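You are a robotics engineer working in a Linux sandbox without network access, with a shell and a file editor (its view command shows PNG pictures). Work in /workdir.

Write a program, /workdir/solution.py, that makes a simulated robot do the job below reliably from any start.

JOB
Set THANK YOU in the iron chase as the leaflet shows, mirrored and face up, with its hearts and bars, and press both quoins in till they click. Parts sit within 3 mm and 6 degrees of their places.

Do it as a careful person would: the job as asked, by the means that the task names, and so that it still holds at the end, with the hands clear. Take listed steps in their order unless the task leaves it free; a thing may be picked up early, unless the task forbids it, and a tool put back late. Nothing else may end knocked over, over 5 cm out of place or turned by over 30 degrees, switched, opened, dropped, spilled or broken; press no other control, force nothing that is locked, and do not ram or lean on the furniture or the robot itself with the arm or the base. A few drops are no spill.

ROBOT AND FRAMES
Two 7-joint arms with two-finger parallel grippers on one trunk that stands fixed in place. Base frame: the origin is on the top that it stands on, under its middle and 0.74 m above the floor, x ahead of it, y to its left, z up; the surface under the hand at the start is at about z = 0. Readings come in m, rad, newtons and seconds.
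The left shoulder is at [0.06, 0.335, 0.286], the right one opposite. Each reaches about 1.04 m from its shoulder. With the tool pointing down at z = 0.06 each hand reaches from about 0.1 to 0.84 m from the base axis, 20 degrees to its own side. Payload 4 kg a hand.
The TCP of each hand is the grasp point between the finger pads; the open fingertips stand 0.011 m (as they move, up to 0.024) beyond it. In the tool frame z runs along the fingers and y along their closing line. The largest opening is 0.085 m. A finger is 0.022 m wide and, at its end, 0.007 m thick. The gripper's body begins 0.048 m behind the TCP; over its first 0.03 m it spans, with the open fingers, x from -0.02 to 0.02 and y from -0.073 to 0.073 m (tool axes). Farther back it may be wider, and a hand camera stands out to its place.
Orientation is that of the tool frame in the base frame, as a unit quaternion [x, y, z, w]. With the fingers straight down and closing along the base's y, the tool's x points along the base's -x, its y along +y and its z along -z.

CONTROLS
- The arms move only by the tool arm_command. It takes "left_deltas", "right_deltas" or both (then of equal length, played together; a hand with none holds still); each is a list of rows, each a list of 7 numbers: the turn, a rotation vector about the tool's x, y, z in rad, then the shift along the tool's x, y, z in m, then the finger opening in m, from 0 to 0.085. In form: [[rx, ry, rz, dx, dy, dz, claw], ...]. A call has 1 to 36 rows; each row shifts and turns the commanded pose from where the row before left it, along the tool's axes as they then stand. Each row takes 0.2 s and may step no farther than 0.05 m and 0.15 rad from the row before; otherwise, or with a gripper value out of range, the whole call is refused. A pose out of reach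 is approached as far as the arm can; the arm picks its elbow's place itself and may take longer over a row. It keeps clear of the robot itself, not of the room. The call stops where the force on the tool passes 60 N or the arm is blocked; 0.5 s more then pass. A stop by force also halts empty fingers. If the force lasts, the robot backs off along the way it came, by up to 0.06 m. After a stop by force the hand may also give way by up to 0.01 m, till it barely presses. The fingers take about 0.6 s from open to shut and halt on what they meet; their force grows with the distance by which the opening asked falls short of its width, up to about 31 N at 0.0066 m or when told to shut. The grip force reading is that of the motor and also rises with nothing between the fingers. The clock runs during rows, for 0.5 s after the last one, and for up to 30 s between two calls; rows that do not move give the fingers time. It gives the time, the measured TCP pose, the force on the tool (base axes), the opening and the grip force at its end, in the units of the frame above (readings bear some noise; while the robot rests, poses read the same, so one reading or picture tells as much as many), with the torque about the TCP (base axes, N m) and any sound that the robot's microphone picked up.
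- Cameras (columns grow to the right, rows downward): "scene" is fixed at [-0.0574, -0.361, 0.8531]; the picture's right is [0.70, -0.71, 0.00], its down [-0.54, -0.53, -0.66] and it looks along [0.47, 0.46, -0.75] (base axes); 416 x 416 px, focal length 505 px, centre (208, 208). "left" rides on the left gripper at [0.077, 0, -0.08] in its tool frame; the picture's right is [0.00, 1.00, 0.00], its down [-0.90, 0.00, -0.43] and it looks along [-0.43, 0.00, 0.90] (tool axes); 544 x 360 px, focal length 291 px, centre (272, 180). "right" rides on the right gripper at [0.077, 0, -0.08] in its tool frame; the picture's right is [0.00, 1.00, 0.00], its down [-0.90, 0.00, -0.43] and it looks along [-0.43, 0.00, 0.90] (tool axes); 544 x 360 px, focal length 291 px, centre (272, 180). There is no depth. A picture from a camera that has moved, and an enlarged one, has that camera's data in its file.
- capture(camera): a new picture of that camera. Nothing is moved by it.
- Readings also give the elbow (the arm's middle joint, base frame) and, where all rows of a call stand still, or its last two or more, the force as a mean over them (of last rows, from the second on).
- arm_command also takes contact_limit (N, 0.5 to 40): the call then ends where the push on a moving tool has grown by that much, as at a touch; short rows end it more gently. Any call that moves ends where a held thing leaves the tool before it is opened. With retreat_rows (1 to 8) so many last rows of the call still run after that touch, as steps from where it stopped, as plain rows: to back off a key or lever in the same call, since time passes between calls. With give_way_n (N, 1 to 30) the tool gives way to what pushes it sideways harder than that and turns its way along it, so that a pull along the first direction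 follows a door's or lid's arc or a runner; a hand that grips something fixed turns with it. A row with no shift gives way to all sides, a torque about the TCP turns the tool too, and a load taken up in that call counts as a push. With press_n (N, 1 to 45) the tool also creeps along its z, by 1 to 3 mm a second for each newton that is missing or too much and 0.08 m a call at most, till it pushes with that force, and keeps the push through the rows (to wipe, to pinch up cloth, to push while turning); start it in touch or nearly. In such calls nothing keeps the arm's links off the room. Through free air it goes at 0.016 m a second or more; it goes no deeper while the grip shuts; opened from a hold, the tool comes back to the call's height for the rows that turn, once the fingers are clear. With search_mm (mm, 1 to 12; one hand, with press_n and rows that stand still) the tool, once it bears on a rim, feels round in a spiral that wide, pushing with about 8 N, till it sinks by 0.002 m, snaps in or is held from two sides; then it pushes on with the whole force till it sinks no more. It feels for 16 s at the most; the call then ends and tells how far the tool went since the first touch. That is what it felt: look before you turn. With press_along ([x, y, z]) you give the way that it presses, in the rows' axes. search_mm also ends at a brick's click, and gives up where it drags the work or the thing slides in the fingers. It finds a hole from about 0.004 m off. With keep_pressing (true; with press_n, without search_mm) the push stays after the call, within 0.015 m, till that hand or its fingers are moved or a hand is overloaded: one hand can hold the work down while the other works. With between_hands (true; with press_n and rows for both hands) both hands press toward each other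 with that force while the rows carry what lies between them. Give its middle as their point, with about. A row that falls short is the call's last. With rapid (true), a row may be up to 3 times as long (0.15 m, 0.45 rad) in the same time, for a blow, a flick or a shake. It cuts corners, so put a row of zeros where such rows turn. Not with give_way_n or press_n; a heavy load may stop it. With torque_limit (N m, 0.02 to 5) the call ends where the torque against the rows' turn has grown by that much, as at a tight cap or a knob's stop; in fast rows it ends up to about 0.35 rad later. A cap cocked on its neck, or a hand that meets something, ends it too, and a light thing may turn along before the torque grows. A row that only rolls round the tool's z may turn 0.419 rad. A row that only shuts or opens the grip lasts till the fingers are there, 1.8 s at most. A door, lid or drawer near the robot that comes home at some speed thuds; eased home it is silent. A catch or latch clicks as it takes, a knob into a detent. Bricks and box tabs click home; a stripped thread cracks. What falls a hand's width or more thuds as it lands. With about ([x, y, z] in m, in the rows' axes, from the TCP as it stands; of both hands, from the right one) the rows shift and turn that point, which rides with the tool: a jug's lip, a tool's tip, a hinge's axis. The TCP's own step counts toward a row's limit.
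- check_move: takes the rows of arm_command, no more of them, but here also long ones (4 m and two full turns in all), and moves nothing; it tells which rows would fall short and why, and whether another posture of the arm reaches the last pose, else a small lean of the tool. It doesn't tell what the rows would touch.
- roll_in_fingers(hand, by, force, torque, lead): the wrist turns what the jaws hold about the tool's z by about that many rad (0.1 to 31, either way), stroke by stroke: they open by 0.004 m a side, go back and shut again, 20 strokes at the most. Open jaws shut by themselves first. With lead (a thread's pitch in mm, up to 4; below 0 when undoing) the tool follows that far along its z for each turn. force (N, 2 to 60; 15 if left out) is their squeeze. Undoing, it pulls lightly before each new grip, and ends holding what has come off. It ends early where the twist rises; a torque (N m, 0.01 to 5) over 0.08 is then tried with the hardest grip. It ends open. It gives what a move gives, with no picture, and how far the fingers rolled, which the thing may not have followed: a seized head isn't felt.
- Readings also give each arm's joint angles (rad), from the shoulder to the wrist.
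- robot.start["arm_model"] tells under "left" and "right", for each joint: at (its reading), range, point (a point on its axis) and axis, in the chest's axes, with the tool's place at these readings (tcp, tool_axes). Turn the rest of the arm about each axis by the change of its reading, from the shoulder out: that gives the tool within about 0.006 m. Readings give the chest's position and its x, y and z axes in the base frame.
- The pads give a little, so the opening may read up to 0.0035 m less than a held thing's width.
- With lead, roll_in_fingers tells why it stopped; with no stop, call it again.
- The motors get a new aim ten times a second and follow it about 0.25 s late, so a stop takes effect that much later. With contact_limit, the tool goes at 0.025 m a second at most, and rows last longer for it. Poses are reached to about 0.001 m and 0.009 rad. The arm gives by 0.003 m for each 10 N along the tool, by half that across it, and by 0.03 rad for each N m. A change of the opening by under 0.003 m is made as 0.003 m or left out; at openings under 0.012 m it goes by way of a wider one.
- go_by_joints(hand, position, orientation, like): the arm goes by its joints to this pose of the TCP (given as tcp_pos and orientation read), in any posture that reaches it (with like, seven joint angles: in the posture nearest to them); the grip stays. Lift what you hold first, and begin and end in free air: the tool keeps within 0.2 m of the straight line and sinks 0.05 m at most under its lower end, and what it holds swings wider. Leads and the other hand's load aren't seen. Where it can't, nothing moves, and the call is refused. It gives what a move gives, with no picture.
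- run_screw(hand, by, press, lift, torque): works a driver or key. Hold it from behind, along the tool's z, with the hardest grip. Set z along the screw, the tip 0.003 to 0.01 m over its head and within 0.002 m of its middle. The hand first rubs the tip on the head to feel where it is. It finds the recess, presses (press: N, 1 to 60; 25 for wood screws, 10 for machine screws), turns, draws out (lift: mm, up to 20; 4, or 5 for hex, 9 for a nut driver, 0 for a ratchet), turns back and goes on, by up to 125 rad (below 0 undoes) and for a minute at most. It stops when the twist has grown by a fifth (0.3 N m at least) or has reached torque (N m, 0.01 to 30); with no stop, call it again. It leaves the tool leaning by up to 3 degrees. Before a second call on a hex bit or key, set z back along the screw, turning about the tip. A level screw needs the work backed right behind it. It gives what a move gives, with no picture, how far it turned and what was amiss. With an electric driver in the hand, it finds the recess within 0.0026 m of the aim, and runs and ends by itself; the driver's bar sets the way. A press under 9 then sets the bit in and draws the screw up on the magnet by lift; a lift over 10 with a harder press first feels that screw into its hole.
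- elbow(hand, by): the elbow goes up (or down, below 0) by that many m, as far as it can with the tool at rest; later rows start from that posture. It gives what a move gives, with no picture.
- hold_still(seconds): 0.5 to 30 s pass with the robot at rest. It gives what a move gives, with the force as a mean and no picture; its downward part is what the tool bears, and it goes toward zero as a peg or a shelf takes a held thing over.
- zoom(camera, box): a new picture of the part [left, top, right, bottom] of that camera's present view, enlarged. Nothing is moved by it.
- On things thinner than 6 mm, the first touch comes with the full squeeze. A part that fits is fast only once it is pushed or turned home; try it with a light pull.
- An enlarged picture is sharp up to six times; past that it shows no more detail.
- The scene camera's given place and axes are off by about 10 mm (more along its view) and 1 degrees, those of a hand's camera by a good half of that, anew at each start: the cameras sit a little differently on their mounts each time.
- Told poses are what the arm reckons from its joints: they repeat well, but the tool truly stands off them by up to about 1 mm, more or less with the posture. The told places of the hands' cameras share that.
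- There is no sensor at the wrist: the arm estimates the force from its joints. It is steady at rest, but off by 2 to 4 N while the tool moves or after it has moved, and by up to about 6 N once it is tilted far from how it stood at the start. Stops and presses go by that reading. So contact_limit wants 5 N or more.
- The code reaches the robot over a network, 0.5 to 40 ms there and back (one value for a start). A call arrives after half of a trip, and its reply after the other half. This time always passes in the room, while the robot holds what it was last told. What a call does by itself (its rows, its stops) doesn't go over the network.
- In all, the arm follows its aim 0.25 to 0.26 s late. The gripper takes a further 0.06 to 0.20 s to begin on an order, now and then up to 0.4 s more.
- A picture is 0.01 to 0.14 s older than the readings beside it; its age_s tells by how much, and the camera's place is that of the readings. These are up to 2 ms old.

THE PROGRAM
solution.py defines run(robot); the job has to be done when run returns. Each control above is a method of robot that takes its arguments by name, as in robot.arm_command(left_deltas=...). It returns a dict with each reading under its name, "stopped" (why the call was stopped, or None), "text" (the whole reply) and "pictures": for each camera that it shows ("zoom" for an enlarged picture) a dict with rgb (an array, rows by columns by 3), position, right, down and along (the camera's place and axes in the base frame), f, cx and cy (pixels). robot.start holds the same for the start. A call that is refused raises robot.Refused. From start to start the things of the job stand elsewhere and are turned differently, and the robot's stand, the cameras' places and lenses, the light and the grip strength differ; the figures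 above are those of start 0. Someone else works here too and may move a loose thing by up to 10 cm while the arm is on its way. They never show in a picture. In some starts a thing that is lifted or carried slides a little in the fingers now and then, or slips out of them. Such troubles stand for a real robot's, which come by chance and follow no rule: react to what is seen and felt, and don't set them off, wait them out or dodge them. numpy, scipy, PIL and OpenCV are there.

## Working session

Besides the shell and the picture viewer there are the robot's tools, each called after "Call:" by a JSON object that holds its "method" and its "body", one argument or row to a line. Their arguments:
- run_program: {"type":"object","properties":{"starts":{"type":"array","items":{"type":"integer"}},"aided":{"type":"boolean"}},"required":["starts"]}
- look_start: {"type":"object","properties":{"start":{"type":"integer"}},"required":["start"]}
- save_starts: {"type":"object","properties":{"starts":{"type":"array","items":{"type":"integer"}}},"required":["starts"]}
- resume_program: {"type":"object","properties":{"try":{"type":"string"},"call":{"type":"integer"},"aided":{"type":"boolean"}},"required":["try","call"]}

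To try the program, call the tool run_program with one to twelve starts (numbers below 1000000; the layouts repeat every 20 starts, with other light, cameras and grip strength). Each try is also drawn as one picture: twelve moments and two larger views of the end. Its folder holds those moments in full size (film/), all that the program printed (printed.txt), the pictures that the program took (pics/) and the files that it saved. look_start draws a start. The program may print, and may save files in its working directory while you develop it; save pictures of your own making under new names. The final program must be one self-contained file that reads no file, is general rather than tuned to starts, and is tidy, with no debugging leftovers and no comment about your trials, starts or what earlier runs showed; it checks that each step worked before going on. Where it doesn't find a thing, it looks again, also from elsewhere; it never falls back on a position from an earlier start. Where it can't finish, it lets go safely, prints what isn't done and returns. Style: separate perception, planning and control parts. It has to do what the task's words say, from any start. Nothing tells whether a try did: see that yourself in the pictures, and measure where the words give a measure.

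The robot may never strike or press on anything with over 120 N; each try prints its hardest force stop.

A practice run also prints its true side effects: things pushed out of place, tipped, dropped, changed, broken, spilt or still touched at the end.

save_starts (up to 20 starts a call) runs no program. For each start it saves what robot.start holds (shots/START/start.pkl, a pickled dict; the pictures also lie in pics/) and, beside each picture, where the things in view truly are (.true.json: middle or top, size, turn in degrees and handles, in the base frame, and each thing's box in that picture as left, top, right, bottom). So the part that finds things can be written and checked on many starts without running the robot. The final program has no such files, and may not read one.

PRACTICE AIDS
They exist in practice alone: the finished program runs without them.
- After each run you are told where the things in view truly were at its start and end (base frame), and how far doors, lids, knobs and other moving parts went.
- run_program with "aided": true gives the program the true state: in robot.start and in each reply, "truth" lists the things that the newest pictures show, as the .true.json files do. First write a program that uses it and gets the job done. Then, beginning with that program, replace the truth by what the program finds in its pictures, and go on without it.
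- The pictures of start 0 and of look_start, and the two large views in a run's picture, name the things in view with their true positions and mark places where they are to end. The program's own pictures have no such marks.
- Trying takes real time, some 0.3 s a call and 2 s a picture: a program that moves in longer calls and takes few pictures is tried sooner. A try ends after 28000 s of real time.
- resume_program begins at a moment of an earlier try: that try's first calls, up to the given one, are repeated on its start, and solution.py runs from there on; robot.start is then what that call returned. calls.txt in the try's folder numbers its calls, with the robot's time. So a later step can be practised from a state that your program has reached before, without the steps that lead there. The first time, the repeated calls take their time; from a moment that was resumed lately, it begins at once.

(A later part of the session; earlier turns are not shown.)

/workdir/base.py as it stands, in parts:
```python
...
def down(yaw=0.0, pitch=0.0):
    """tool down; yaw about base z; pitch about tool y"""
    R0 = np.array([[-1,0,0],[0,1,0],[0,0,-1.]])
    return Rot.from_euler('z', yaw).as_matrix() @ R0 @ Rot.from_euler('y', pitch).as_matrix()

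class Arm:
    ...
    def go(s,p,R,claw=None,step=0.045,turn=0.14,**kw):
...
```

Call:
{"method": "run_program", "body": {
  "starts": [11],
  "aided": true
}}

```text
start 11: the program ran to its end; ended at 14 s after 20 calls; force stops 0; side effects: none; picture: runs/002_start11/film.png
truly, at the start (base frame, m): letter k block middle [0.447, 0.093, 0.017], turned 29.0 degrees; letter n block middle [0.204, 0.079, 0.012], turned -109.0 degrees; letter a block middle [0.131, -0.018, 0.012], turned -5.0 degrees; letter h block middle [0.203, 0.33, 0.012], turned -108.0 degrees; letter t block middle [0.504, 0.32, 0.012], turned -27.0 degrees; heart block middle [0.088, 0.073, 0.012], turned 23.0 degrees; letter u block middle [0.233, -0.075, 0.012], turned 43.0 degrees; letter o block middle [0.335, 0.099, 0.017], turned -171.0 degrees; letter y block middle [0.313, 0.037, 0.017], turned -120.0 degrees; heart block middle [0.269, 0.144, 0.017], turned -20.0 degrees; long bar middle [0.159, -0.237, 0.008], turned 149.0 degrees; long bar middle [0.247, -0.341, 0.013], turned -83.0 degrees; side bar middle [0.514, -0.412, 0.008], turned -69.0 degrees; short steel quoin middle [0.136, -0.456, 0.01], turned -17.0 degrees; long brass quoin middle [0.221, -0.16, 0.01], turned 155.0 degrees; type forme leaflet middle [0.599, -0.111, 0.133], turned -89.0 degrees
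truly, at the end (base frame, m): letter k block middle [0.447, 0.093, 0.017], turned 29.0 degrees; letter n block middle [0.204, 0.079, 0.012], turned -109.0 degrees; letter a block middle [0.131, -0.018, 0.012], turned -5.0 degrees; letter h block middle [0.203, 0.33, 0.012], turned -108.0 degrees; letter t block middle [0.504, 0.32, 0.012], turned -27.0 degrees; heart block middle [0.088, 0.073, 0.012], turned 23.0 degrees; letter u block middle [0.233, -0.075, 0.012], turned 43.0 degrees; letter o block middle [0.335, 0.099, 0.017], turned -171.0 degrees; letter y block middle [0.313, 0.037, 0.017], turned -120.0 degrees; heart block middle [0.269, 0.144, 0.017], turned -20.0 degrees; long bar middle [0.159, -0.237, 0.008], turned 149.0 degrees; long bar middle [0.247, -0.341, 0.013], turned -83.0 degrees; side bar middle [0.514, -0.412, 0.008], turned -69.0 degrees; long brass quoin middle [0.221, -0.16, 0.01], turned 155.0 degrees; type forme leaflet middle [0.599, -0.111, 0.133], turned -89.0 degrees; wood type tray middle [0.355, 0.128, 0.005], turned -88.0 degrees
go left [0.35 0.45 0.35] -> [0.3507 0.4497 0.3502] None []
time: 4.3
left_tcp_pos: [0.3507, 0.4497, 0.3502]
left_orientation: [-0.001, 1.0, 0.0, 0.0]
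left_contact_force: [-0.8, 0.1, 1.1]
left_torque: [-0.07, -0.16, -0.1]
left_gripper_width: 0.0852
left_gripper_force: 0.1
left_joint angles: [-1.611, 0.429, -1.714, 1.684, 0.424, 1.525, 3.004]
left_elbow: [0.04, 0.4991, 0.6708]
right_tcp_pos: [0.4305, -0.1619, 0.315]
right_orientation: [0.001, 1.0, 0.0, 0.0]
right_contact_force: [0.1, -0.3, 0.0]
right_torque: [0.07, 0.06, -0.08]
right_gripper_width: 0.0852
right_gripper_force: 0.0
right_joint angles: [-0.131, 0.328, -0.763, 1.536, 0.229, 1.37, 2.489]
right_elbow: [0.189, -0.354, 0.6859]
left joints allow a turn about the tool's z of: [0.698, -6.283]
chest position: [0.0001, -0.0001, 0.2858]
chest axes: [[1.0, 0.0, 0.0], [0.0, 1.0, 0.0], [0.0, 0.0, 1.0]]
dict_keys(['stopped', 'text', 'time', 'left_tcp_pos', 'left_orientation', 'left_contact_force', 'left_torque', 'left_gripper_width', 'left_gripper_force', 'left_joint angles', 'left_elbow', 'right_tcp_pos', 'right_orientation', 'right_contact_force', 'right_torque', 'right_gripper_width', 'right_gripper_force', 'right_joint angles', 'right_elbow', "left joints allow a turn about the tool's z of", 'chest position', 'chest axes', 'truth', 'pictures'])
go right [ 0.35 -0.5   0.35] -> [ 0.3513 -0.4992  0.35  ] None []
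taken
dict_keys(['stopped', 'text', 'taken', 'truth', 'pictures'])
5.55 times; it has an f, cx and cy of its own
dict_keys(['stopped', 'text', '5.55 times; it has an f, cx and cy of its own', 'truth', 'pictures']) {'position': array([ 0.0129, -0.0099,  1.0967]), 'right': array([-0.0472, -0.9989,  0.    ]), 'down': array([-0.9773,  0.0462, -0.2067]), 'along': array([ 0.2065, -0.0098, -0.9784]), 'f': 2201.9, 'cx': -233.0, 'cy': 765.4, 'age_s': 0.027, 'rgb': (416, 416, 3)}
go right [ 0.36 -0.11  0.28] -> [ 0.3586 -0.1121  0.2798] None []
2.40 times; it has an f, cx and cy of its own
dict_keys(['stopped', 'text', '2.40 times; it has an f, cx and cy of its own', 'truth', 'pictures']) {'position': array([ 0.2494, -0.1127,  0.3023]), 'right': array([-0.0032,  1.    ,  0.    ]), 'down': array([0.5044, 0.0016, 0.8635]), 'along': array([ 0.8635,  0.0028, -0.5044]), 'f': 697.4, 'cx': 32.0, 'cy': 72.0, 'age_s': 0.042, 'rgb': (360, 544, 3)}
go right [ 0.33 -0.11  0.15] -> [ 0.3304 -0.1102  0.1506] None []
```

```bash
cd /workdir; ls -R runs/002_start11; cat runs/002_start11/calls.txt
```

```text
runs/002_start11:
calls.txt
film
film.png
pics
printed.txt
solution.py

runs/002_start11/film:
00_0s.png
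01_0s.png
02_8s.png
03_8s.png
04_8s.png
05_8s.png
06_8s.png
07_14s.png
08_14s.png
09_14s.png
10_14s.png
11_14s.png

runs/002_start11/pics:
000_left.json
000_left.png
000_right.json
000_right.png
000_scene.json
000_scene.png
004_scene.json
004_scene.png
005_zoom.json
005_zoom.png
006_zoom.json
006_zoom.png
007_zoom.json
007_zoom.png
008_zoom.json
008_zoom.png
009_zoom.json
009_zoom.png
010_zoom.json
010_zoom.png
011_zoom.json
011_zoom.png
012_zoom.json
012_zoom.png
013_zoom.json
013_zoom.png
015_right.json
015_right.png
016_zoom.json
016_zoom.png
017_zoom.json
017_zoom.png
018_zoom.json
018_zoom.png
019_zoom.json
019_zoom.png
022_right.json
022_right.png
1 4.3 s arm_command
2 8.2 s arm_command
3 8.2 s capture
4 8.2 s zoom
5 8.3 s zoom
6 8.3 s zoom
7 8.4 s zoom
8 8.4 s zoom
9 8.4 s zoom
10 8.5 s zoom
11 8.5 s zoom
12 8.5 s zoom
13 11.7 s arm_command
14 11.7 s capture
15 11.7 s zoom
16 11.8 s zoom
17 11.8 s zoom
18 11.8 s zoom
19 13.7 s arm_command
20 13.8 s capture
```

View /workdir/runs/002_start11/film.png

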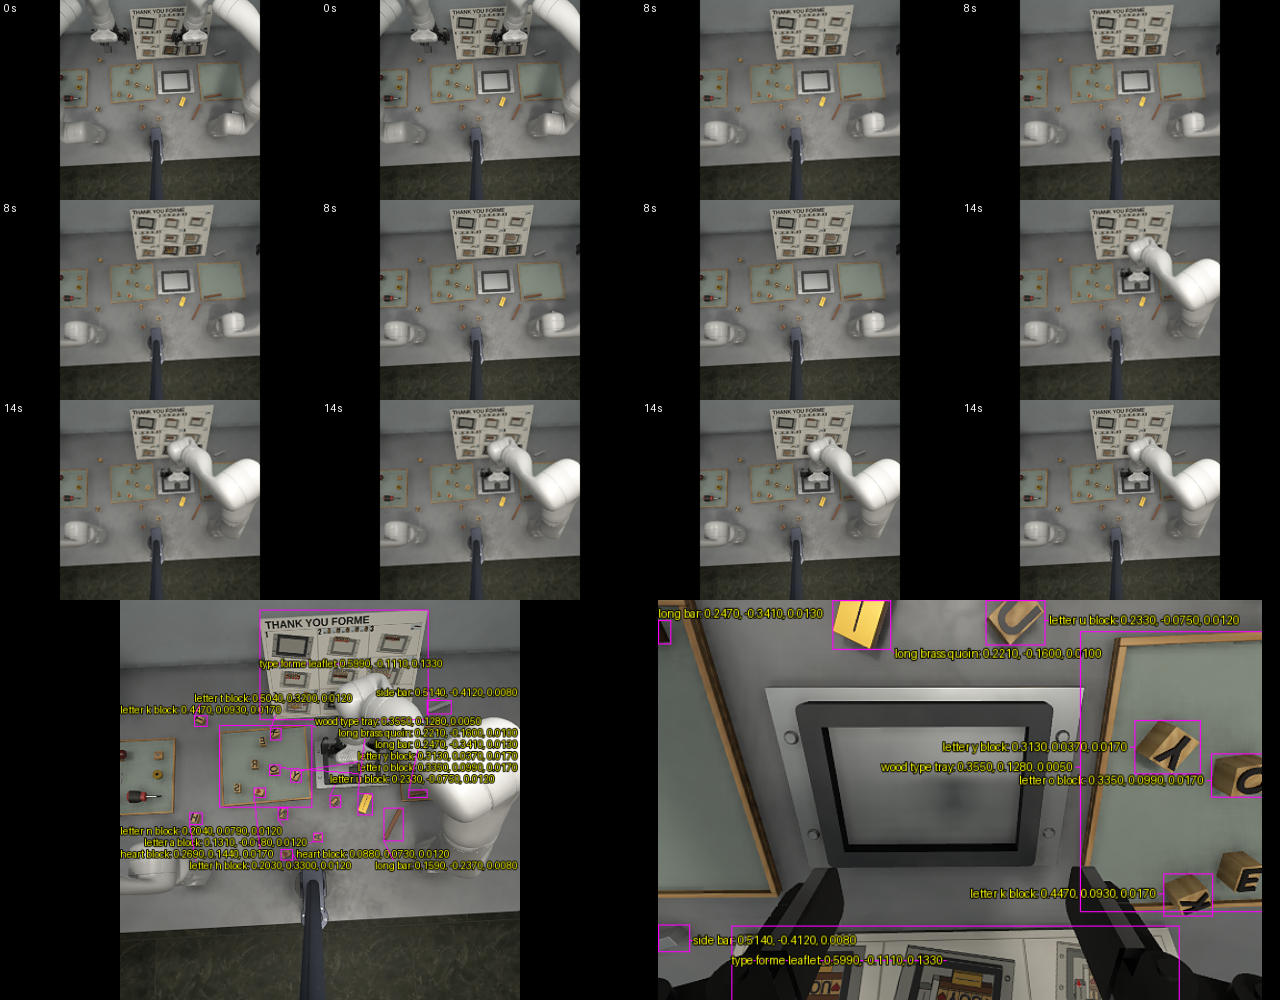

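```bash
cd /workdir; python3 -c "
import cv2,numpy as np
p='runs/002_start11/pics/'
im=[cv2.imread(p+f'{i:03d}_zoom.png') for i in range(5,14)]
cv2.imwrite('v/a.png',np.vstack([np.hstack(im[i*3:i*3+3]) for i in range(3)]))
im=[cv2.imread(p+f'{i:03d}_zoom.png') for i in range(16,20)]
a=np.vstack([np.hstack(im[i*2:i*2+2]) for i in range(2)])[::-1,::-1]
cv2.imwrite('v/b.png',cv2.resize(a,None,fx=1.5,fy=1.5,interpolation=cv2.INTER_CUBIC))
"
```

```text
(no output)
```

View /workdir/v/a.png

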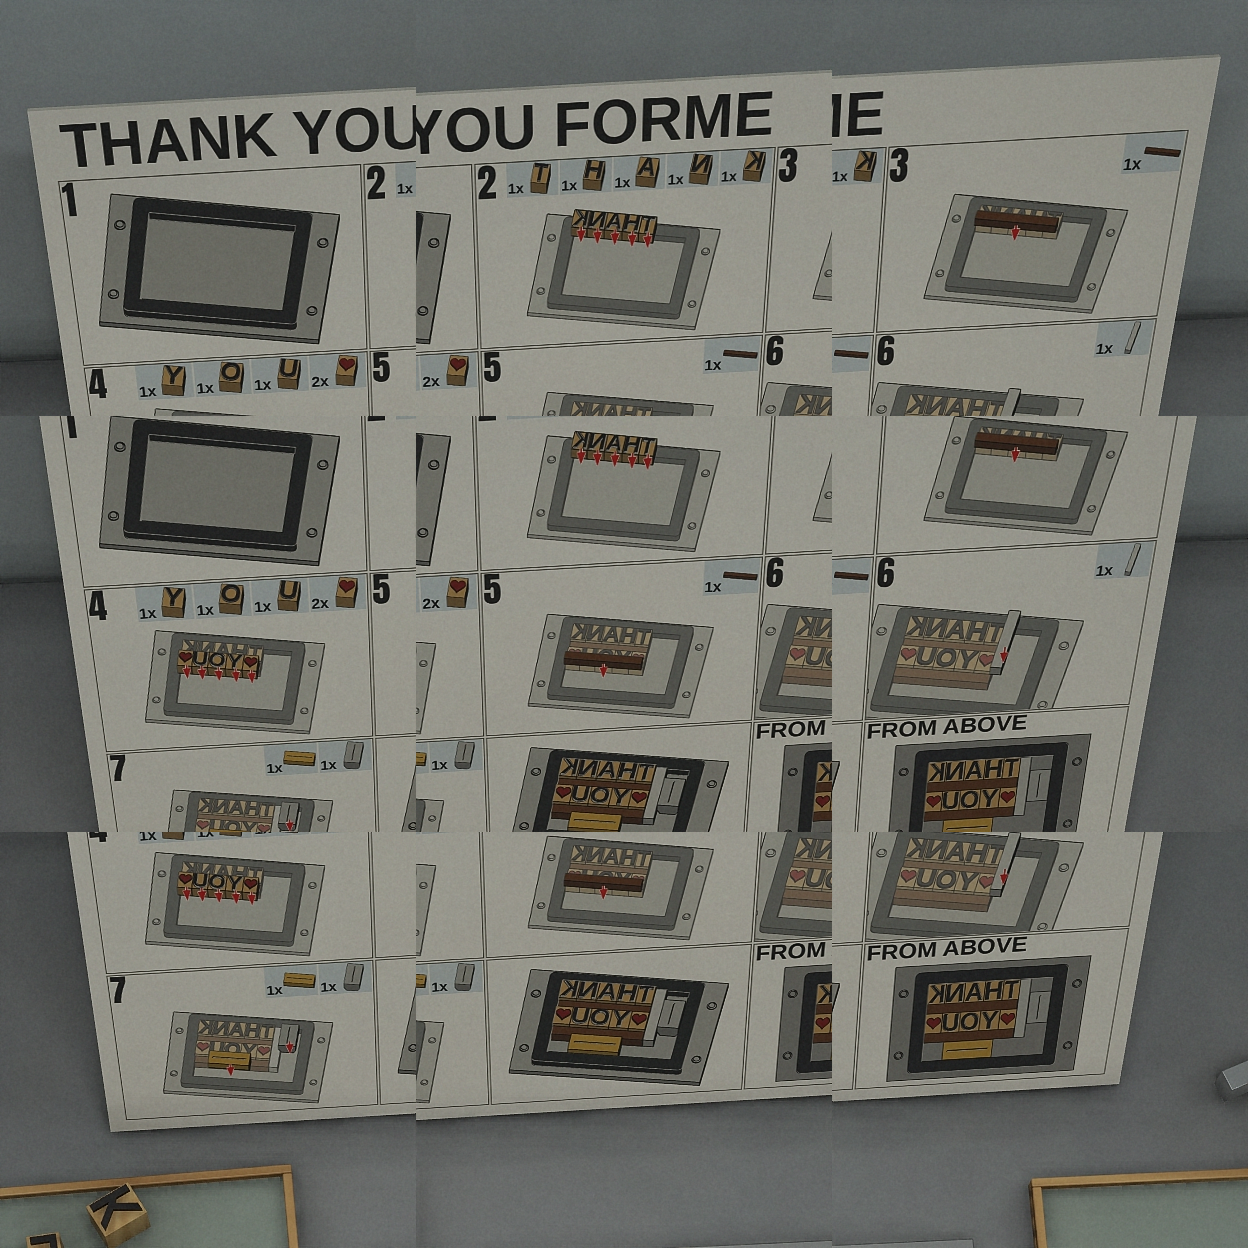

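View /workdir/v/b.png

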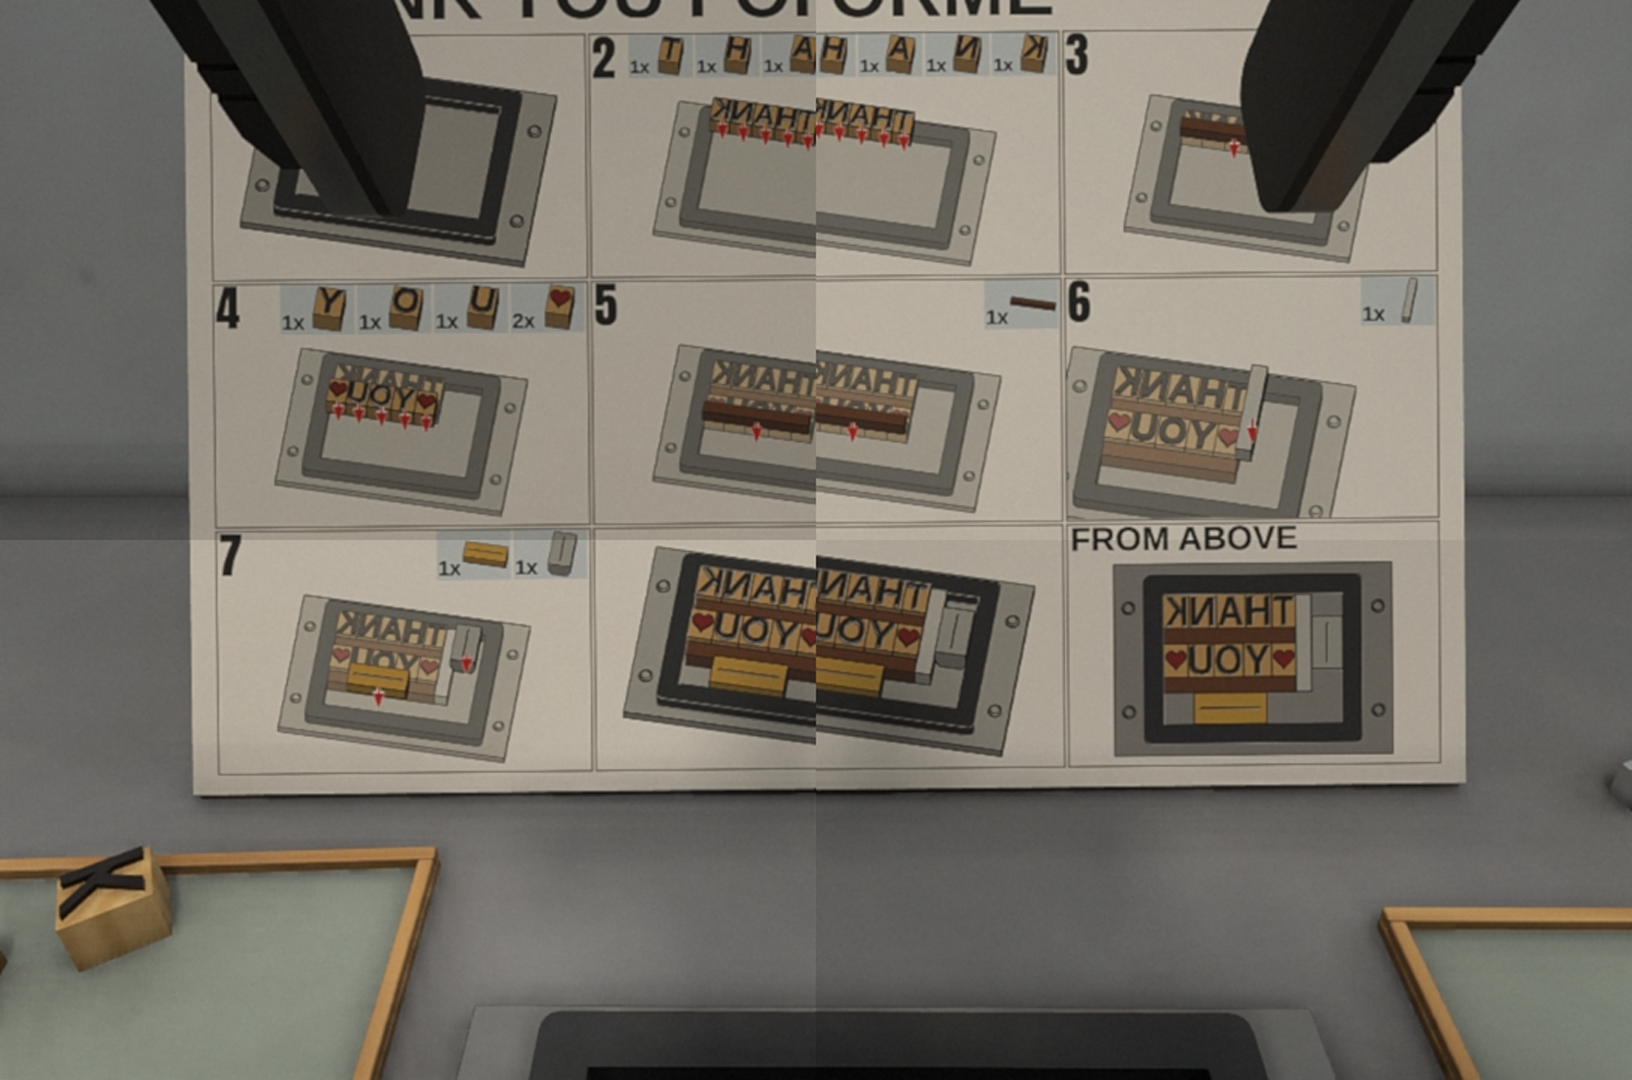

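```bash
cd /workdir; cat > ex1.py <<'EOF'
def proj(pic,P):
    d=np.array(P)-pic['position']
    return np.array([pic['cx']+pic['f']*d@pic['right']/(d@pic['along']),pic['cy']+pic['f']*d@pic['down']/(d@pic['along'])])
def zoom_at(robot,cam,pic,P,z):
    u,v=proj(pic,P); h,w=pic['rgb'].shape[:2]
    u=np.clip(u,w/z/2,w-w/z/2);v=np.clip(v,h/z/2,h-h/z/2)
    r=robot.zoom(camera=cam,box=[float(u-w/z/2),float(v-h/z/2),float(u+w/z/2),float(v+h/z/2)])
    print([ (t['name'],t['centre'],t['size'],t['yaw']) for t in r['truth']])
    return r
def run(robot):
    L=Arm(robot,'left');R=Arm(robot,'right')
    r=L.go([0.35,0.45,0.35],down())
    r=R.go([0.44,-0.24,0.17],down(0,-0.4))
    r=robot.capture(camera='right');pic=r['pictures']['right']
    print(r['truth'])
    zoom_at(robot,'right',pic,[0.525,-0.247,0.04],2.6)
    r=R.go([0.44,-0.11,0.17],down(0,-0.4))
    r=robot.capture(camera='right');pic=r['pictures']['right']
    zoom_at(robot,'right',pic,[0.525,-0.11,0.04],2.6)
    r=R.go([0.36,-0.11,0.10],down(0,0.0))
    r=robot.capture(camera='right');pic=r['pictures']['right']
    print(r['truth'])
    zoom_at(robot,'right',pic,[0.34,-0.11,0.0],1.5)
    for d in [(0.05,0.06),(0.05,-0.06),(-0.05,0.06),(-0.05,-0.06)]:
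        zoom_at(robot,'right',pic,[0.34+d[0],-0.11+d[1],0.01],4)
    r=R.go([0.33,-0.11,0.10],down(np.pi/2,0.0))
    r=robot.capture(camera='right');pic=r['pictures']['right']
    print(r['truth'])
    zoom_at(robot,'right',pic,[0.34,-0.11,0.0],1.5)
    r=R.go([0.22,-0.16,0.07],down(np.pi/2,0.0))
    r=robot.capture(camera='right');pic=r['pictures']['right']
    zoom_at(robot,'right',pic,[0.221,-0.16,0.01],3)
    zoom_at(robot,'right',pic,[0.233,-0.075,0.01],4)
    r=R.go([0.22,-0.16,0.07],down(0,0.0),claw=0.03)
    r=robot.capture(camera='right');pic=r['pictures']['right']
    zoom_at(robot,'right',pic,[0.221,-0.16,0.01],3)
    zoom_at(robot,'right',pic,[0.233,-0.075,0.01],4)
EOF
cat base.py ex1.py > solution.py
```

```text
(no output)
```

Call:
{"method": "run_program", "body": {
  "starts": [11],
  "aided": true
}}

```text
start 11: the program ran to its end; ended at 17 s after 25 calls; force stops 0; side effects: none; picture: runs/003_start11/film.png
truly, at the start (base frame, m): letter k block middle [0.447, 0.093, 0.017], turned 29.0 degrees; letter n block middle [0.204, 0.079, 0.012], turned -109.0 degrees; letter a block middle [0.131, -0.018, 0.012], turned -5.0 degrees; letter h block middle [0.203, 0.33, 0.012], turned -108.0 degrees; letter t block middle [0.504, 0.32, 0.012], turned -27.0 degrees; heart block middle [0.088, 0.073, 0.012], turned 23.0 degrees; letter u block middle [0.233, -0.075, 0.012], turned 43.0 degrees; letter o block middle [0.335, 0.099, 0.017], turned -171.0 degrees; letter y block middle [0.313, 0.037, 0.017], turned -120.0 degrees; heart block middle [0.269, 0.144, 0.017], turned -20.0 degrees; long bar middle [0.159, -0.237, 0.008], turned 149.0 degrees; long bar middle [0.247, -0.341, 0.013], turned -83.0 degrees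; side bar middle [0.514, -0.412, 0.008], turned -69.0 degrees; short steel quoin middle [0.136, -0.456, 0.01], turned -17.0 degrees; long brass quoin middle [0.221, -0.16, 0.01], turned 155.0 degrees; type forme leaflet middle [0.599, -0.111, 0.133], turned -89.0 degrees
truly, at the end (base frame, m): letter k block middle [0.447, 0.093, 0.017], turned 29.0 degrees; letter n block middle [0.204, 0.079, 0.012], turned -109.0 degrees; letter a block middle [0.131, -0.018, 0.012], turned -5.0 degrees; letter h block middle [0.203, 0.33, 0.012], turned -108.0 degrees; letter t block middle [0.504, 0.32, 0.012], turned -27.0 degrees; heart block middle [0.088, 0.073, 0.012], turned 23.0 degrees; letter u block middle [0.233, -0.075, 0.012], turned 43.0 degrees; letter o block middle [0.335, 0.099, 0.017], turned -171.0 degrees; letter y block middle [0.313, 0.037, 0.017], turned -120.0 degrees; heart block middle [0.269, 0.144, 0.017], turned -20.0 degrees; long bar middle [0.159, -0.237, 0.008], turned 149.0 degrees; long bar middle [0.247, -0.341, 0.013], turned -83.0 degrees; side bar middle [0.514, -0.412, 0.008], turned -69.0 degrees; short steel quoin middle [0.136, -0.456, 0.01], turned -17.0 degrees; long brass quoin middle [0.221, -0.16, 0.01], turned 155.0 degrees; bar tray middle [0.338, -0.4, 0.005], turned -90.0 degrees
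023, 0.04, 0.02], -17.0), ('long brass quoin', [0.221, -0.16, 0.01], [0.056, 0.023, 0.02], 155.0), ('bar tray', [0.338, -0.4, 0.005], [0.26, 0.23, 0.01], -90.0)]
go right [ 0.22 -0.16  0.07] -> [ 0.2206 -0.1602  0.0708] None []
[('letter k block', [0.447, 0.093, 0.017], [0.02, 0.025, 0.023], 29.0), ('letter n block', [0.204, 0.079, 0.012], [0.021, 0.025, 0.023], -109.0), ('letter a block', [0.131, -0.018, 0.012], [0.022, 0.025, 0.023], -5.0), ('letter h block', [0.203, 0.33, 0.012], [0.02, 0.025, 0.023], -108.0), ('letter t block', [0.504, 0.32, 0.012], [0.018, 0.025, 0.023], -27.0), ('heart block', [0.088, 0.073, 0.012], [0.018, 0.025, 0.023], 23.0), ('letter u block', [0.233, -0.075, 0.012], [0.02, 0.025, 0.023], 43.0), ('letter o block', [0.335, 0.099, 0.017], [0.022, 0.025, 0.023], -171.0), ('letter y block', [0.313, 0.037, 0.017], [0.022, 0.025, 0.023], -120.0), ('heart block', [0.269, 0.144, 0.017], [0.018, 0.025, 0.023], -20.0), ('long bar', [0.159, -0.237, 0.008], [0.101, 0.012, 0.015], 149.0), ('long bar', [0.247, -0.341, 0.013], [0.101, 0.012, 0.015], -83.0), ('side bar', [0.514, -0.412, 0.008], [0.075, 0.012, 0.015], -69.0), ('short steel quoin', [0.136, -0.456, 0.01], [0.023, 0.04, 0.02], -17.0), ('long brass quoin', [0.221, -0.16, 0.01], [0.056, 0.023, 0.02], 155.0), ('bar tray', [0.338, -0.4, 0.005], [0.26, 0.23, 0.01], -90.0)]
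[('letter k block', [0.447, 0.093, 0.017], [0.02, 0.025, 0.023], 29.0), ('letter n block', [0.204, 0.079, 0.012], [0.021, 0.025, 0.023], -109.0), ('letter a block', [0.131, -0.018, 0.012], [0.022, 0.025, 0.023], -5.0), ('letter h block', [0.203, 0.33, 0.012], [0.02, 0.025, 0.023], -108.0), ('letter t block', [0.504, 0.32, 0.012], [0.018, 0.025, 0.023], -27.0), ('heart block', [0.088, 0.073, 0.012], [0.018, 0.025, 0.023], 23.0), ('letter u block', [0.233, -0.075, 0.012], [0.02, 0.025, 0.023], 43.0), ('letter o block', [0.335, 0.099, 0.017], [0.022, 0.025, 0.023], -171.0), ('letter y block', [0.313, 0.037, 0.017], [0.022, 0.025, 0.023], -120.0), ('heart block', [0.269, 0.144, 0.017], [0.018, 0.025, 0.023], -20.0), ('long bar', [0.159, -0.237, 0.008], [0.101, 0.012, 0.015], 149.0), ('long bar', [0.247, -0.341, 0.013], [0.101, 0.012, 0.015], -83.0), ('side bar', [0.514, -0.412, 0.008], [0.075, 0.012, 0.015], -69.0), ('short steel quoin', [0.136, -0.456, 0.01], [0.023, 0.04, 0.02], -17.0), ('long brass quoin', [0.221, -0.16, 0.01], [0.056, 0.023, 0.02], 155.0), ('bar tray', [0.338, -0.4, 0.005], [0.26, 0.23, 0.01], -90.0)]
```

```bash
cd /workdir; ls runs/003_start11/pics | grep png | tr '\n' ' '; grep -o "'name': '[a-z ]*'" runs/003_start11/printed.txt | sort | uniq -c; cat > mont.py <<'EOF'
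import sys,cv2,numpy as np
def mont(files,out,cols=2,scale=1.0,rot=False):
    im=[cv2.imread(f) if isinstance(f,str) else f for f in files]
    if rot: im=[a[::-1,::-1] for a in im]
    h=max(a.shape[0] for a in im);w=max(a.shape[1] for a in im)
    im=[np.pad(a,((0,h-a.shape[0]),(0,w-a.shape[1]),(0,0))) for a in im]
    while len(im)%cols: im.append(im[0]*0)
    a=np.vstack([np.hstack(im[i:i+cols]) for i in range(0,len(im),cols)])
    if scale!=1: a=cv2.resize(a,None,fx=scale,fy=scale,interpolation=cv2.INTER_CUBIC if scale>1 else cv2.INTER_AREA)
    cv2.imwrite(out,a)
if __name__=='__main__':
    mont(sys.argv[4:],sys.argv[1],int(sys.argv[2]),float(sys.argv[3]))
EOF
python3 -c "
from mont import *
import glob
f=sorted(glob.glob('runs/003_start11/pics/*zoom.png'))
mont(f[:2],'v/a.png',2,1.7,True)
mont(f[2:8],'v/b.png',3,1.1,True)
mont(f[8:],'v/c.png',2,1.2,True)
"
```

```text
000_left.png 000_right.png 000_scene.png 004_right.png 005_zoom.png 007_right.png 008_zoom.png 010_right.png 011_zoom.png 012_zoom.png 013_zoom.png 014_zoom.png 015_zoom.png 018_right.png 019_zoom.png 021_right.png 022_zoom.png 023_zoom.png 025_right.png 026_zoom.png 027_zoom.png       6 'name': 'heart block'
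      3 'name': 'letter a block'
      3 'name': 'letter h block'
      3 'name': 'letter k block'
      3 'name': 'letter n block'
      3 'name': 'letter o block'
      3 'name': 'letter t block'
      3 'name': 'letter u block'
      3 'name': 'letter y block'
      6 'name': 'long bar'
      3 'name': 'long brass quoin'
      3 'name': 'short steel quoin'
      3 'name': 'side bar'
      2 'name': 'type forme leaflet'
      1 'name': 'wood type tray'
```

View /workdir/v/a.png

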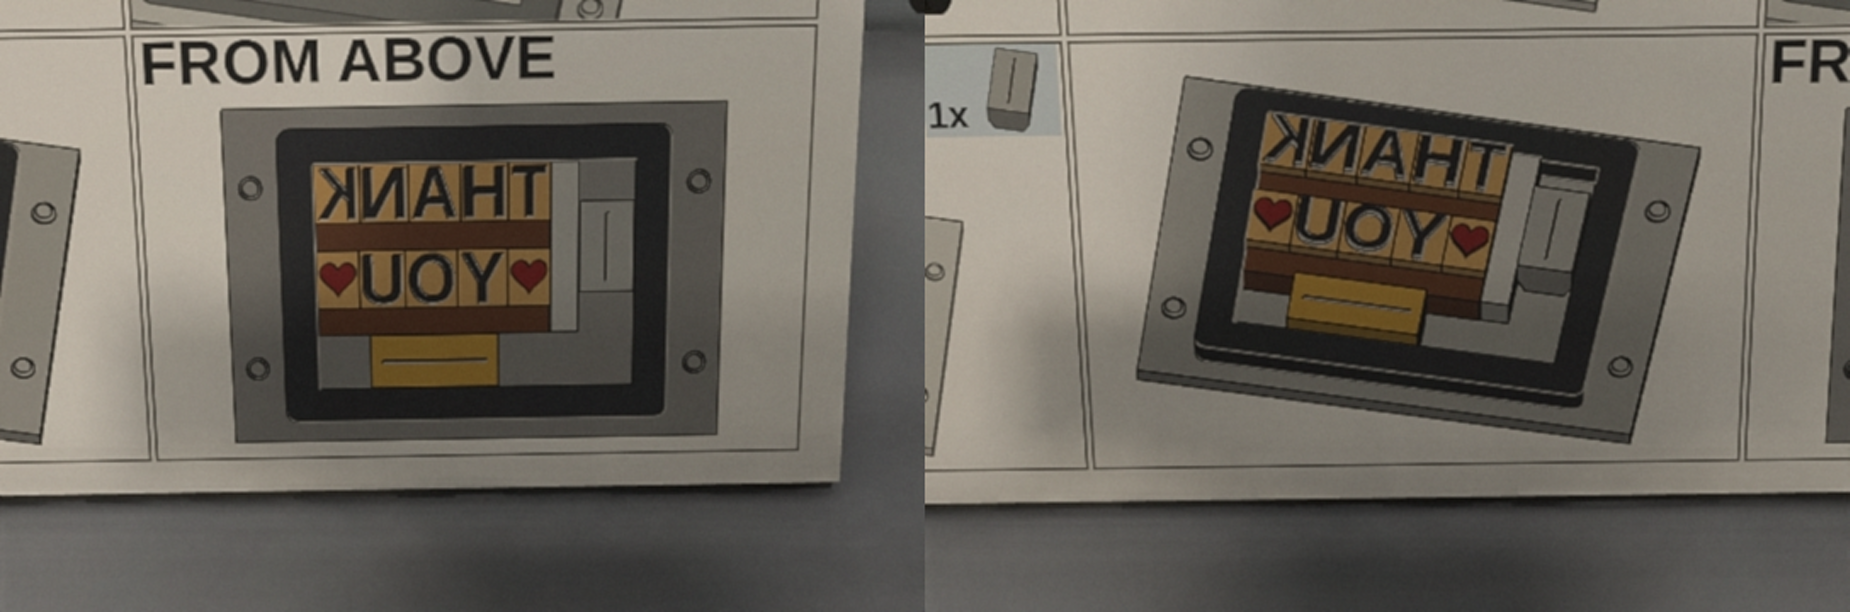

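View /workdir/v/b.png

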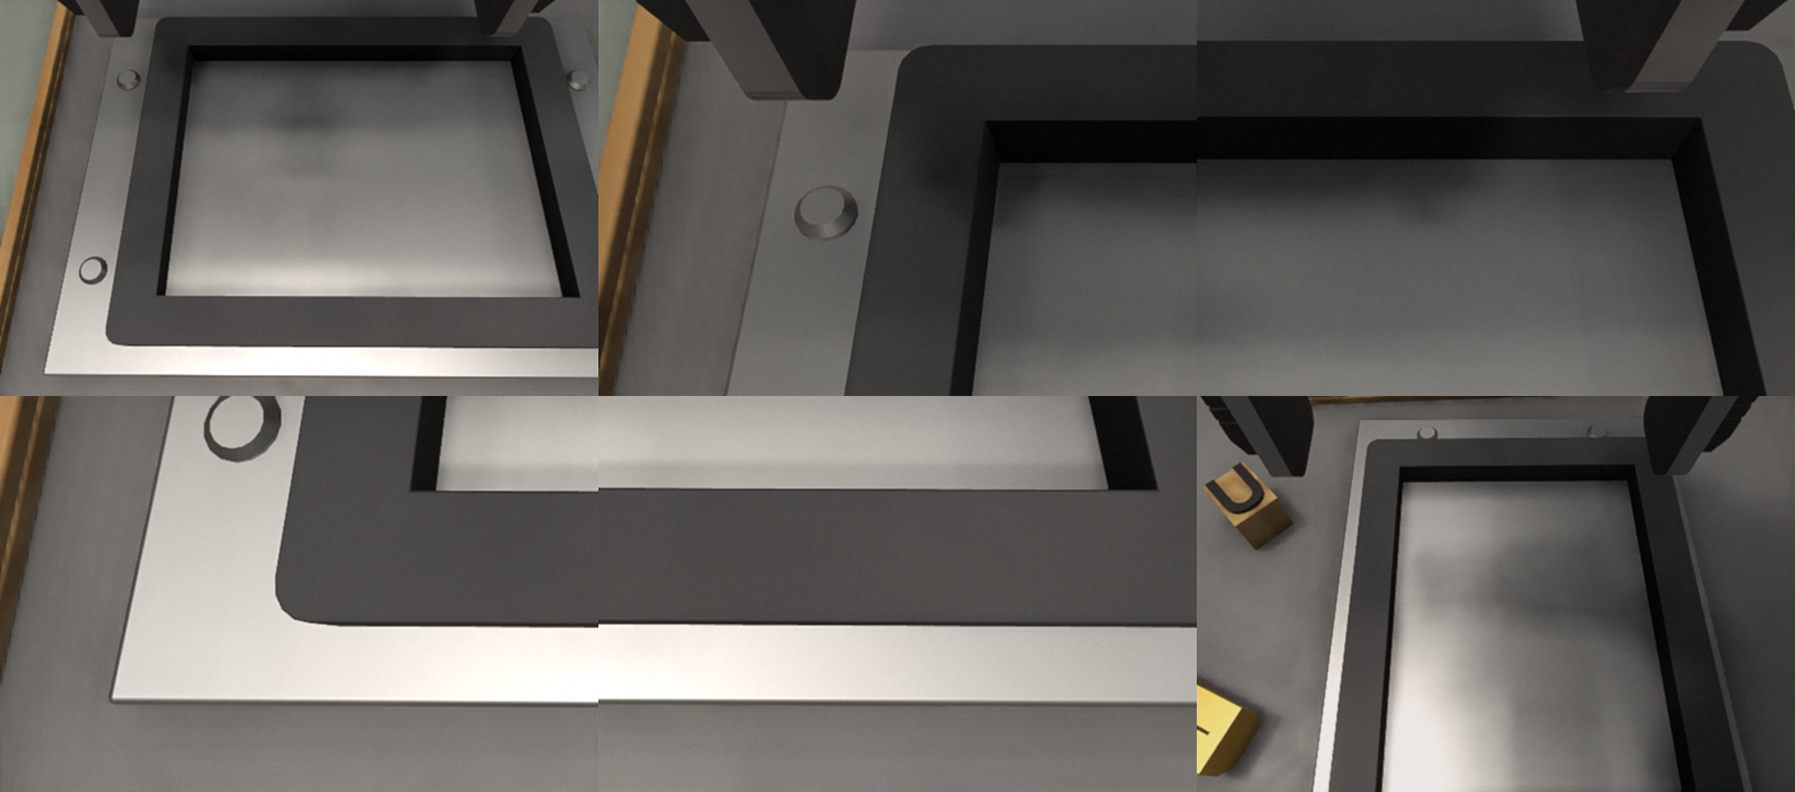

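View /workdir/v/c.png

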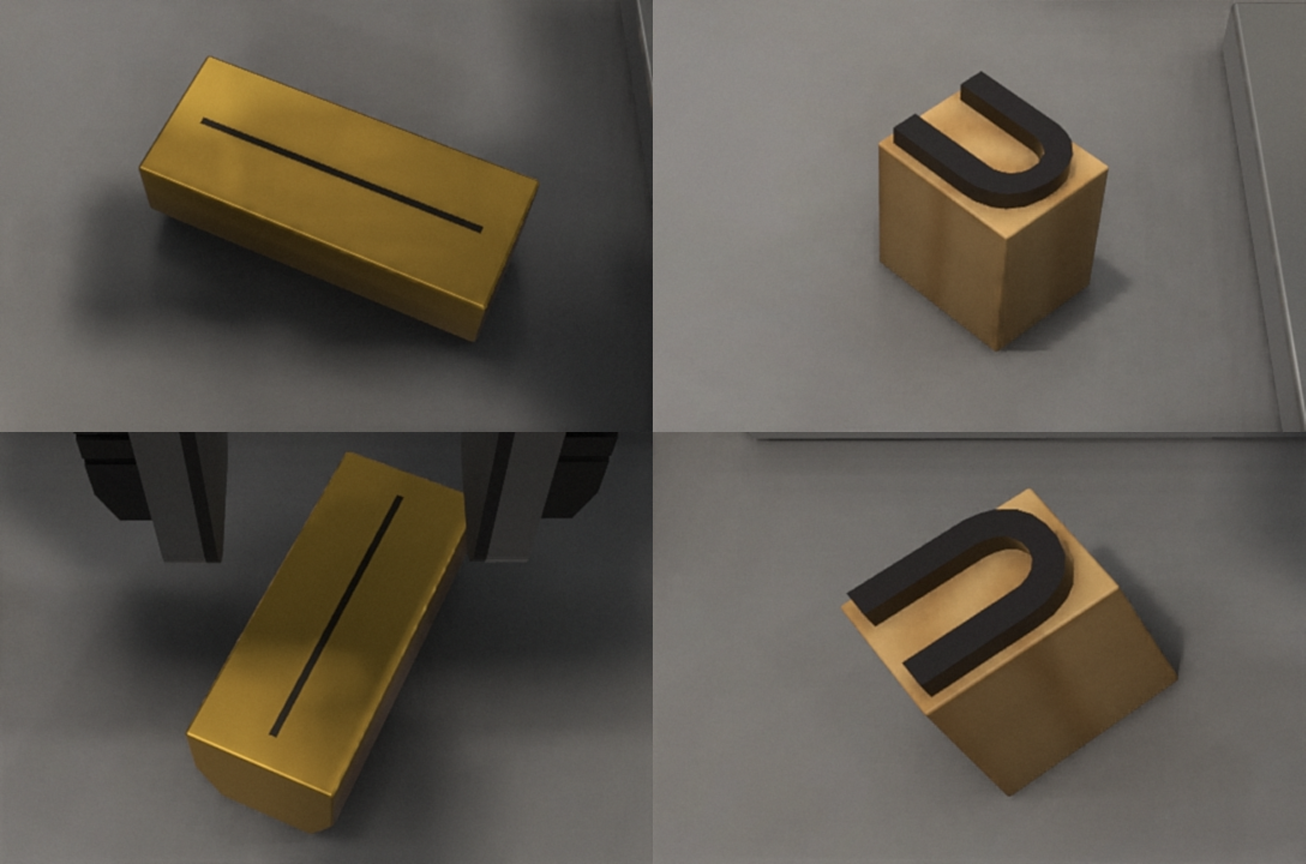

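```bash
cd /workdir; cat >> base.py <<'EOF'

def proj(pic,P):
    d=np.array(P)-pic['position']
    return np.array([pic['cx']+pic['f']*d@pic['right']/(d@pic['along']),pic['cy']+pic['f']*d@pic['down']/(d@pic['along'])])
def zoom_at(robot,cam,pic,P,z):
    u,v=proj(pic,P); h,w=pic['rgb'].shape[:2]
    u=np.clip(u,w/z/2,w-w/z/2);v=np.clip(v,h/z/2,h-h/z/2)
    return robot.zoom(camera=cam,box=[float(u-w/z/2),float(v-h/z/2),float(u+w/z/2),float(v+h/z/2)])
CAM=np.array([0.077,0,-0.08]); ALONG=np.array([-0.4305,0,0.9026])
def aim(P,dist,yaw,pitch):
    R=down(yaw,pitch)
    return np.array(P)-R@ALONG*dist-R@CAM,R
EOF
cat > ex1.py <<'EOF'
import time
def run(robot):
    L=Arm(robot,'left');R=Arm(robot,'right')
    C=np.array([0.35,-0.118,0.01]); D=[]
    def shot(A,z=None):
        r0=A.r
        r=robot.capture(camera=A.n);pic=r['pictures'][A.n]
        D.append(dict(hand=A.n,pic=pic,p=A.p,R=A.R,q=r0[A.n+'_joint angles']))
        if z:
            pic=zoom_at(robot,A.n,pic,C,z)['pictures']['zoom']
            D.append(dict(hand=A.n,pic=pic,p=A.p,R=A.R,q=r0[A.n+'_joint angles']))
        print(r0[A.n+'_joint angles'])
    L.go([0.3,0.35,0.3],down(1.0))
    for A,sg in((R,-1),(L,1)):
        for yaw,pitch,dist in[(0.3,0,0.25),(0.8,0,0.2),(1.57,0,0.2),(1.57,0.4,0.25),(1.57,-0.3,0.3),(2.4,0.2,0.25),(3.14,0.3,0.22),(3.14,0,0.3),(3.9,0,0.22),(4.71,0,0.2),(4.71,0.4,0.28)]:
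            p,Rm=aim(C,dist,sg*yaw,pitch)
            A.go(p,Rm); shot(A,dist/0.16)
        A.go(A.p+[0,0,0.1],down(sg*3.14))
        if sg==-1:
            A.go([0.35,-0.12,0.1],down(-1.57))
            for w in (0.085,0.06,0.04,0.025,0.012,0.0):
                A.go([0.35,-0.12,0.045],down(-1.57 if w<0.05 else -3.14),claw=w)
                r=A.go(A.p,A.R,claw=w)
                r=A.go(A.p-[0,0,0.04],A.R,step=0.002,contact_limit=6)
                print('touch',w,r['right_gripper_width'],A.p,r['right_contact_force'],r['stopped'])
                r=robot.hold_still(seconds=0.5);print(r['right_tcp_pos'],r['right_contact_force'])
                A.go(A.p+[0,0,0.03],A.R)
            for P in([0.35-0.057,-0.12],[0.35+0.057,-0.12],[0.16,-0.12]):
                A.go([*P,0.07],down(-1.57))
                A.go([*P,0.055],down(-1.57))
                r=A.go(A.p-[0,0,0.04],A.R,step=0.002,contact_limit=6)
                print('touch',P,r['right_gripper_width'],A.p,r['right_contact_force'],r['stopped'])
                r=robot.hold_still(seconds=0.5);print(r['right_tcp_pos'],r['right_contact_force'])
                A.go([*P,0.07],A.R)
            A.go([0.3,-0.4,0.3],down(-1.57),claw=0.085)
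    pickle.dump(D,open('cal11.pkl','wb'))
EOF
cat base.py ex1.py > solution.py
```

```text
(no output)
```

Call:
{"method": "run_program", "body": {
  "starts": [11]
}}

```text
start 11: the program ran to its end; ended at 116 s after 116 calls; force stops 0; side effects: none; picture: runs/004_start11/film.png
truly, at the start (base frame, m): letter k block middle [0.447, 0.093, 0.017], turned 29.0 degrees; letter n block middle [0.204, 0.079, 0.012], turned -109.0 degrees; letter a block middle [0.131, -0.018, 0.012], turned -5.0 degrees; letter h block middle [0.203, 0.33, 0.012], turned -108.0 degrees; letter t block middle [0.504, 0.32, 0.012], turned -27.0 degrees; heart block middle [0.088, 0.073, 0.012], turned 23.0 degrees; letter u block middle [0.233, -0.075, 0.012], turned 43.0 degrees; letter o block middle [0.335, 0.099, 0.017], turned -171.0 degrees; letter y block middle [0.313, 0.037, 0.017], turned -120.0 degrees; heart block middle [0.269, 0.144, 0.017], turned -20.0 degrees; long bar middle [0.159, -0.237, 0.008], turned 149.0 degrees; long bar middle [0.247, -0.341, 0.013], turned -83.0 degrees; side bar middle [0.514, -0.412, 0.008], turned -69.0 degrees; short steel quoin middle [0.136, -0.456, 0.01], turned -17.0 degrees; long brass quoin middle [0.221, -0.16, 0.01], turned 155.0 degrees; type forme leaflet middle [0.599, -0.111, 0.133], turned -89.0 degrees
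truly, at the end (base frame, m): letter n block middle [0.204, 0.079, 0.012], turned -109.0 degrees; letter a block middle [0.131, -0.018, 0.012], turned -5.0 degrees; heart block middle [0.088, 0.073, 0.012], turned 23.0 degrees; letter u block middle [0.233, -0.075, 0.012], turned 43.0 degrees; letter o block middle [0.335, 0.099, 0.017], turned -171.0 degrees; letter y block middle [0.313, 0.037, 0.017], turned -120.0 degrees; heart block middle [0.269, 0.144, 0.017], turned -20.0 degrees; long bar middle [0.159, -0.237, 0.008], turned 149.0 degrees; long bar middle [0.247, -0.341, 0.013], turned -83.0 degrees; side bar middle [0.514, -0.412, 0.008], turned -69.0 degrees; short steel quoin middle [0.136, -0.456, 0.01], turned -17.0 degrees; long brass quoin middle [0.221, -0.16, 0.01], turned 155.0 degrees; bar tray middle [0.338, -0.4, 0.005], turned -90.0 degrees; type forme leaflet middle [0.599, -0.111, 0.133], turned -89.0 degrees; wood type tray middle [0.355, 0.128, 0.005], turned -88.0 degrees
 -0.12] 0.0 [ 0.4068 -0.1205  0.0441] [0.7, 1.6, 0.7] stopped in row 8 (right hand): the force on the tool changed by as much as was asked; the commanded pose now lies on the row's line, as far along as the tool got
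[0.4068, -0.1204, 0.0441] [0.8, 1.7, 0.5]
go right [ 0.407 -0.12   0.07 ] -> [ 0.4061 -0.1193  0.0698] None []
go right [ 0.16 -0.12  0.07] -> [ 0.1606 -0.1201  0.0705] None []
go right [ 0.16  -0.12   0.055] -> [ 0.1601 -0.1196  0.0542] None []
go right [ 0.1601 -0.1196  0.0142] -> [ 0.1602 -0.1191  0.0238] stopped in row 17 (right hand): the force on the tool changed by as much as was asked; the commanded pose now lies on the row's line, as far along as the tool got []
touch [0.16, -0.12] 0.0 [ 0.1602 -0.1191  0.0238] [1.8, 0.9, -0.6] stopped in row 17 (right hand): the force on the tool changed by as much as was asked; the commanded pose now lies on the row's line, as far along as the tool got
[0.1601, -0.1192, 0.0238] [1.5, 0.9, -1.0]
go right [ 0.16 -0.12  0.07] -> [ 0.1598 -0.1205  0.0701] None []
go right [ 0.3 -0.4  0.3] -> [ 0.3013 -0.4001  0.2987] None []
go left [ 0.3207 -0.1271  0.1556] -> [ 0.32   -0.1271  0.1549] None []
[0.66, 0.766, -0.709, 1.426, 0.515, 1.143, 1.398]
go left [ 0.3437 -0.1245  0.1105] -> [ 0.3436 -0.1245  0.1099] None []
[0.709, 0.803, -0.55, 1.442, 0.459, 1.03, 0.979]
go left [ 0.35   -0.1271  0.1105] -> [ 0.3489 -0.1266  0.1101] None []
[0.801, 0.766, -0.356, 1.436, 0.293, 0.988, 0.344]
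go left [ 0.35   -0.0895  0.1561] -> [ 0.3507 -0.09    0.1562] None []
[0.375, 0.557, -0.613, 1.855, 0.119, 0.499, 0.614]
go left [ 0.3499 -0.2242  0.1768] -> [ 0.3497 -0.2099  0.1744] None []
[1.087, 1.037, -0.133, 0.618, 0.199, 1.698, 0.412]
go left [ 0.3508 -0.1187  0.1588] -> [ 0.3506 -0.1189  0.1598] None []
[1.04, 0.546, 0.019, 1.641, 0.07, 0.763, -0.332]
go left [ 0.3319 -0.118   0.1285] -> [ 0.332  -0.1184  0.1287] None []
[1.426, 0.635, 0.374, 1.669, 0.08, 0.745, -1.19]
go left [ 0.4021 -0.1181  0.2008] -> [ 0.4023 -0.1182  0.1996] None []
[1.025, 0.691, 0.204, 1.215, -0.131, 1.251, -0.817]
go left [ 0.3629 -0.1058  0.1286] -> [ 0.3623 -0.1053  0.1296] None []
[1.187, 0.707, 0.393, 1.471, -0.304, 1.026, -1.48]
go left [ 0.35   -0.1089  0.1105] -> [ 0.3504 -0.11    0.1103] None []
[1.33, 0.759, 0.59, 1.515, -0.464, 1.009, -2.183]
go left [ 0.3499 -0.1452  0.186 ] -> [ 0.3494 -0.1452  0.186 ] None []
[1.283, 1.009, 0.538, 0.75, -0.213, 1.784, -2.477]
go left [ 0.3494 -0.1452  0.286 ] -> [ 0.35   -0.1449  0.2862] None []
```

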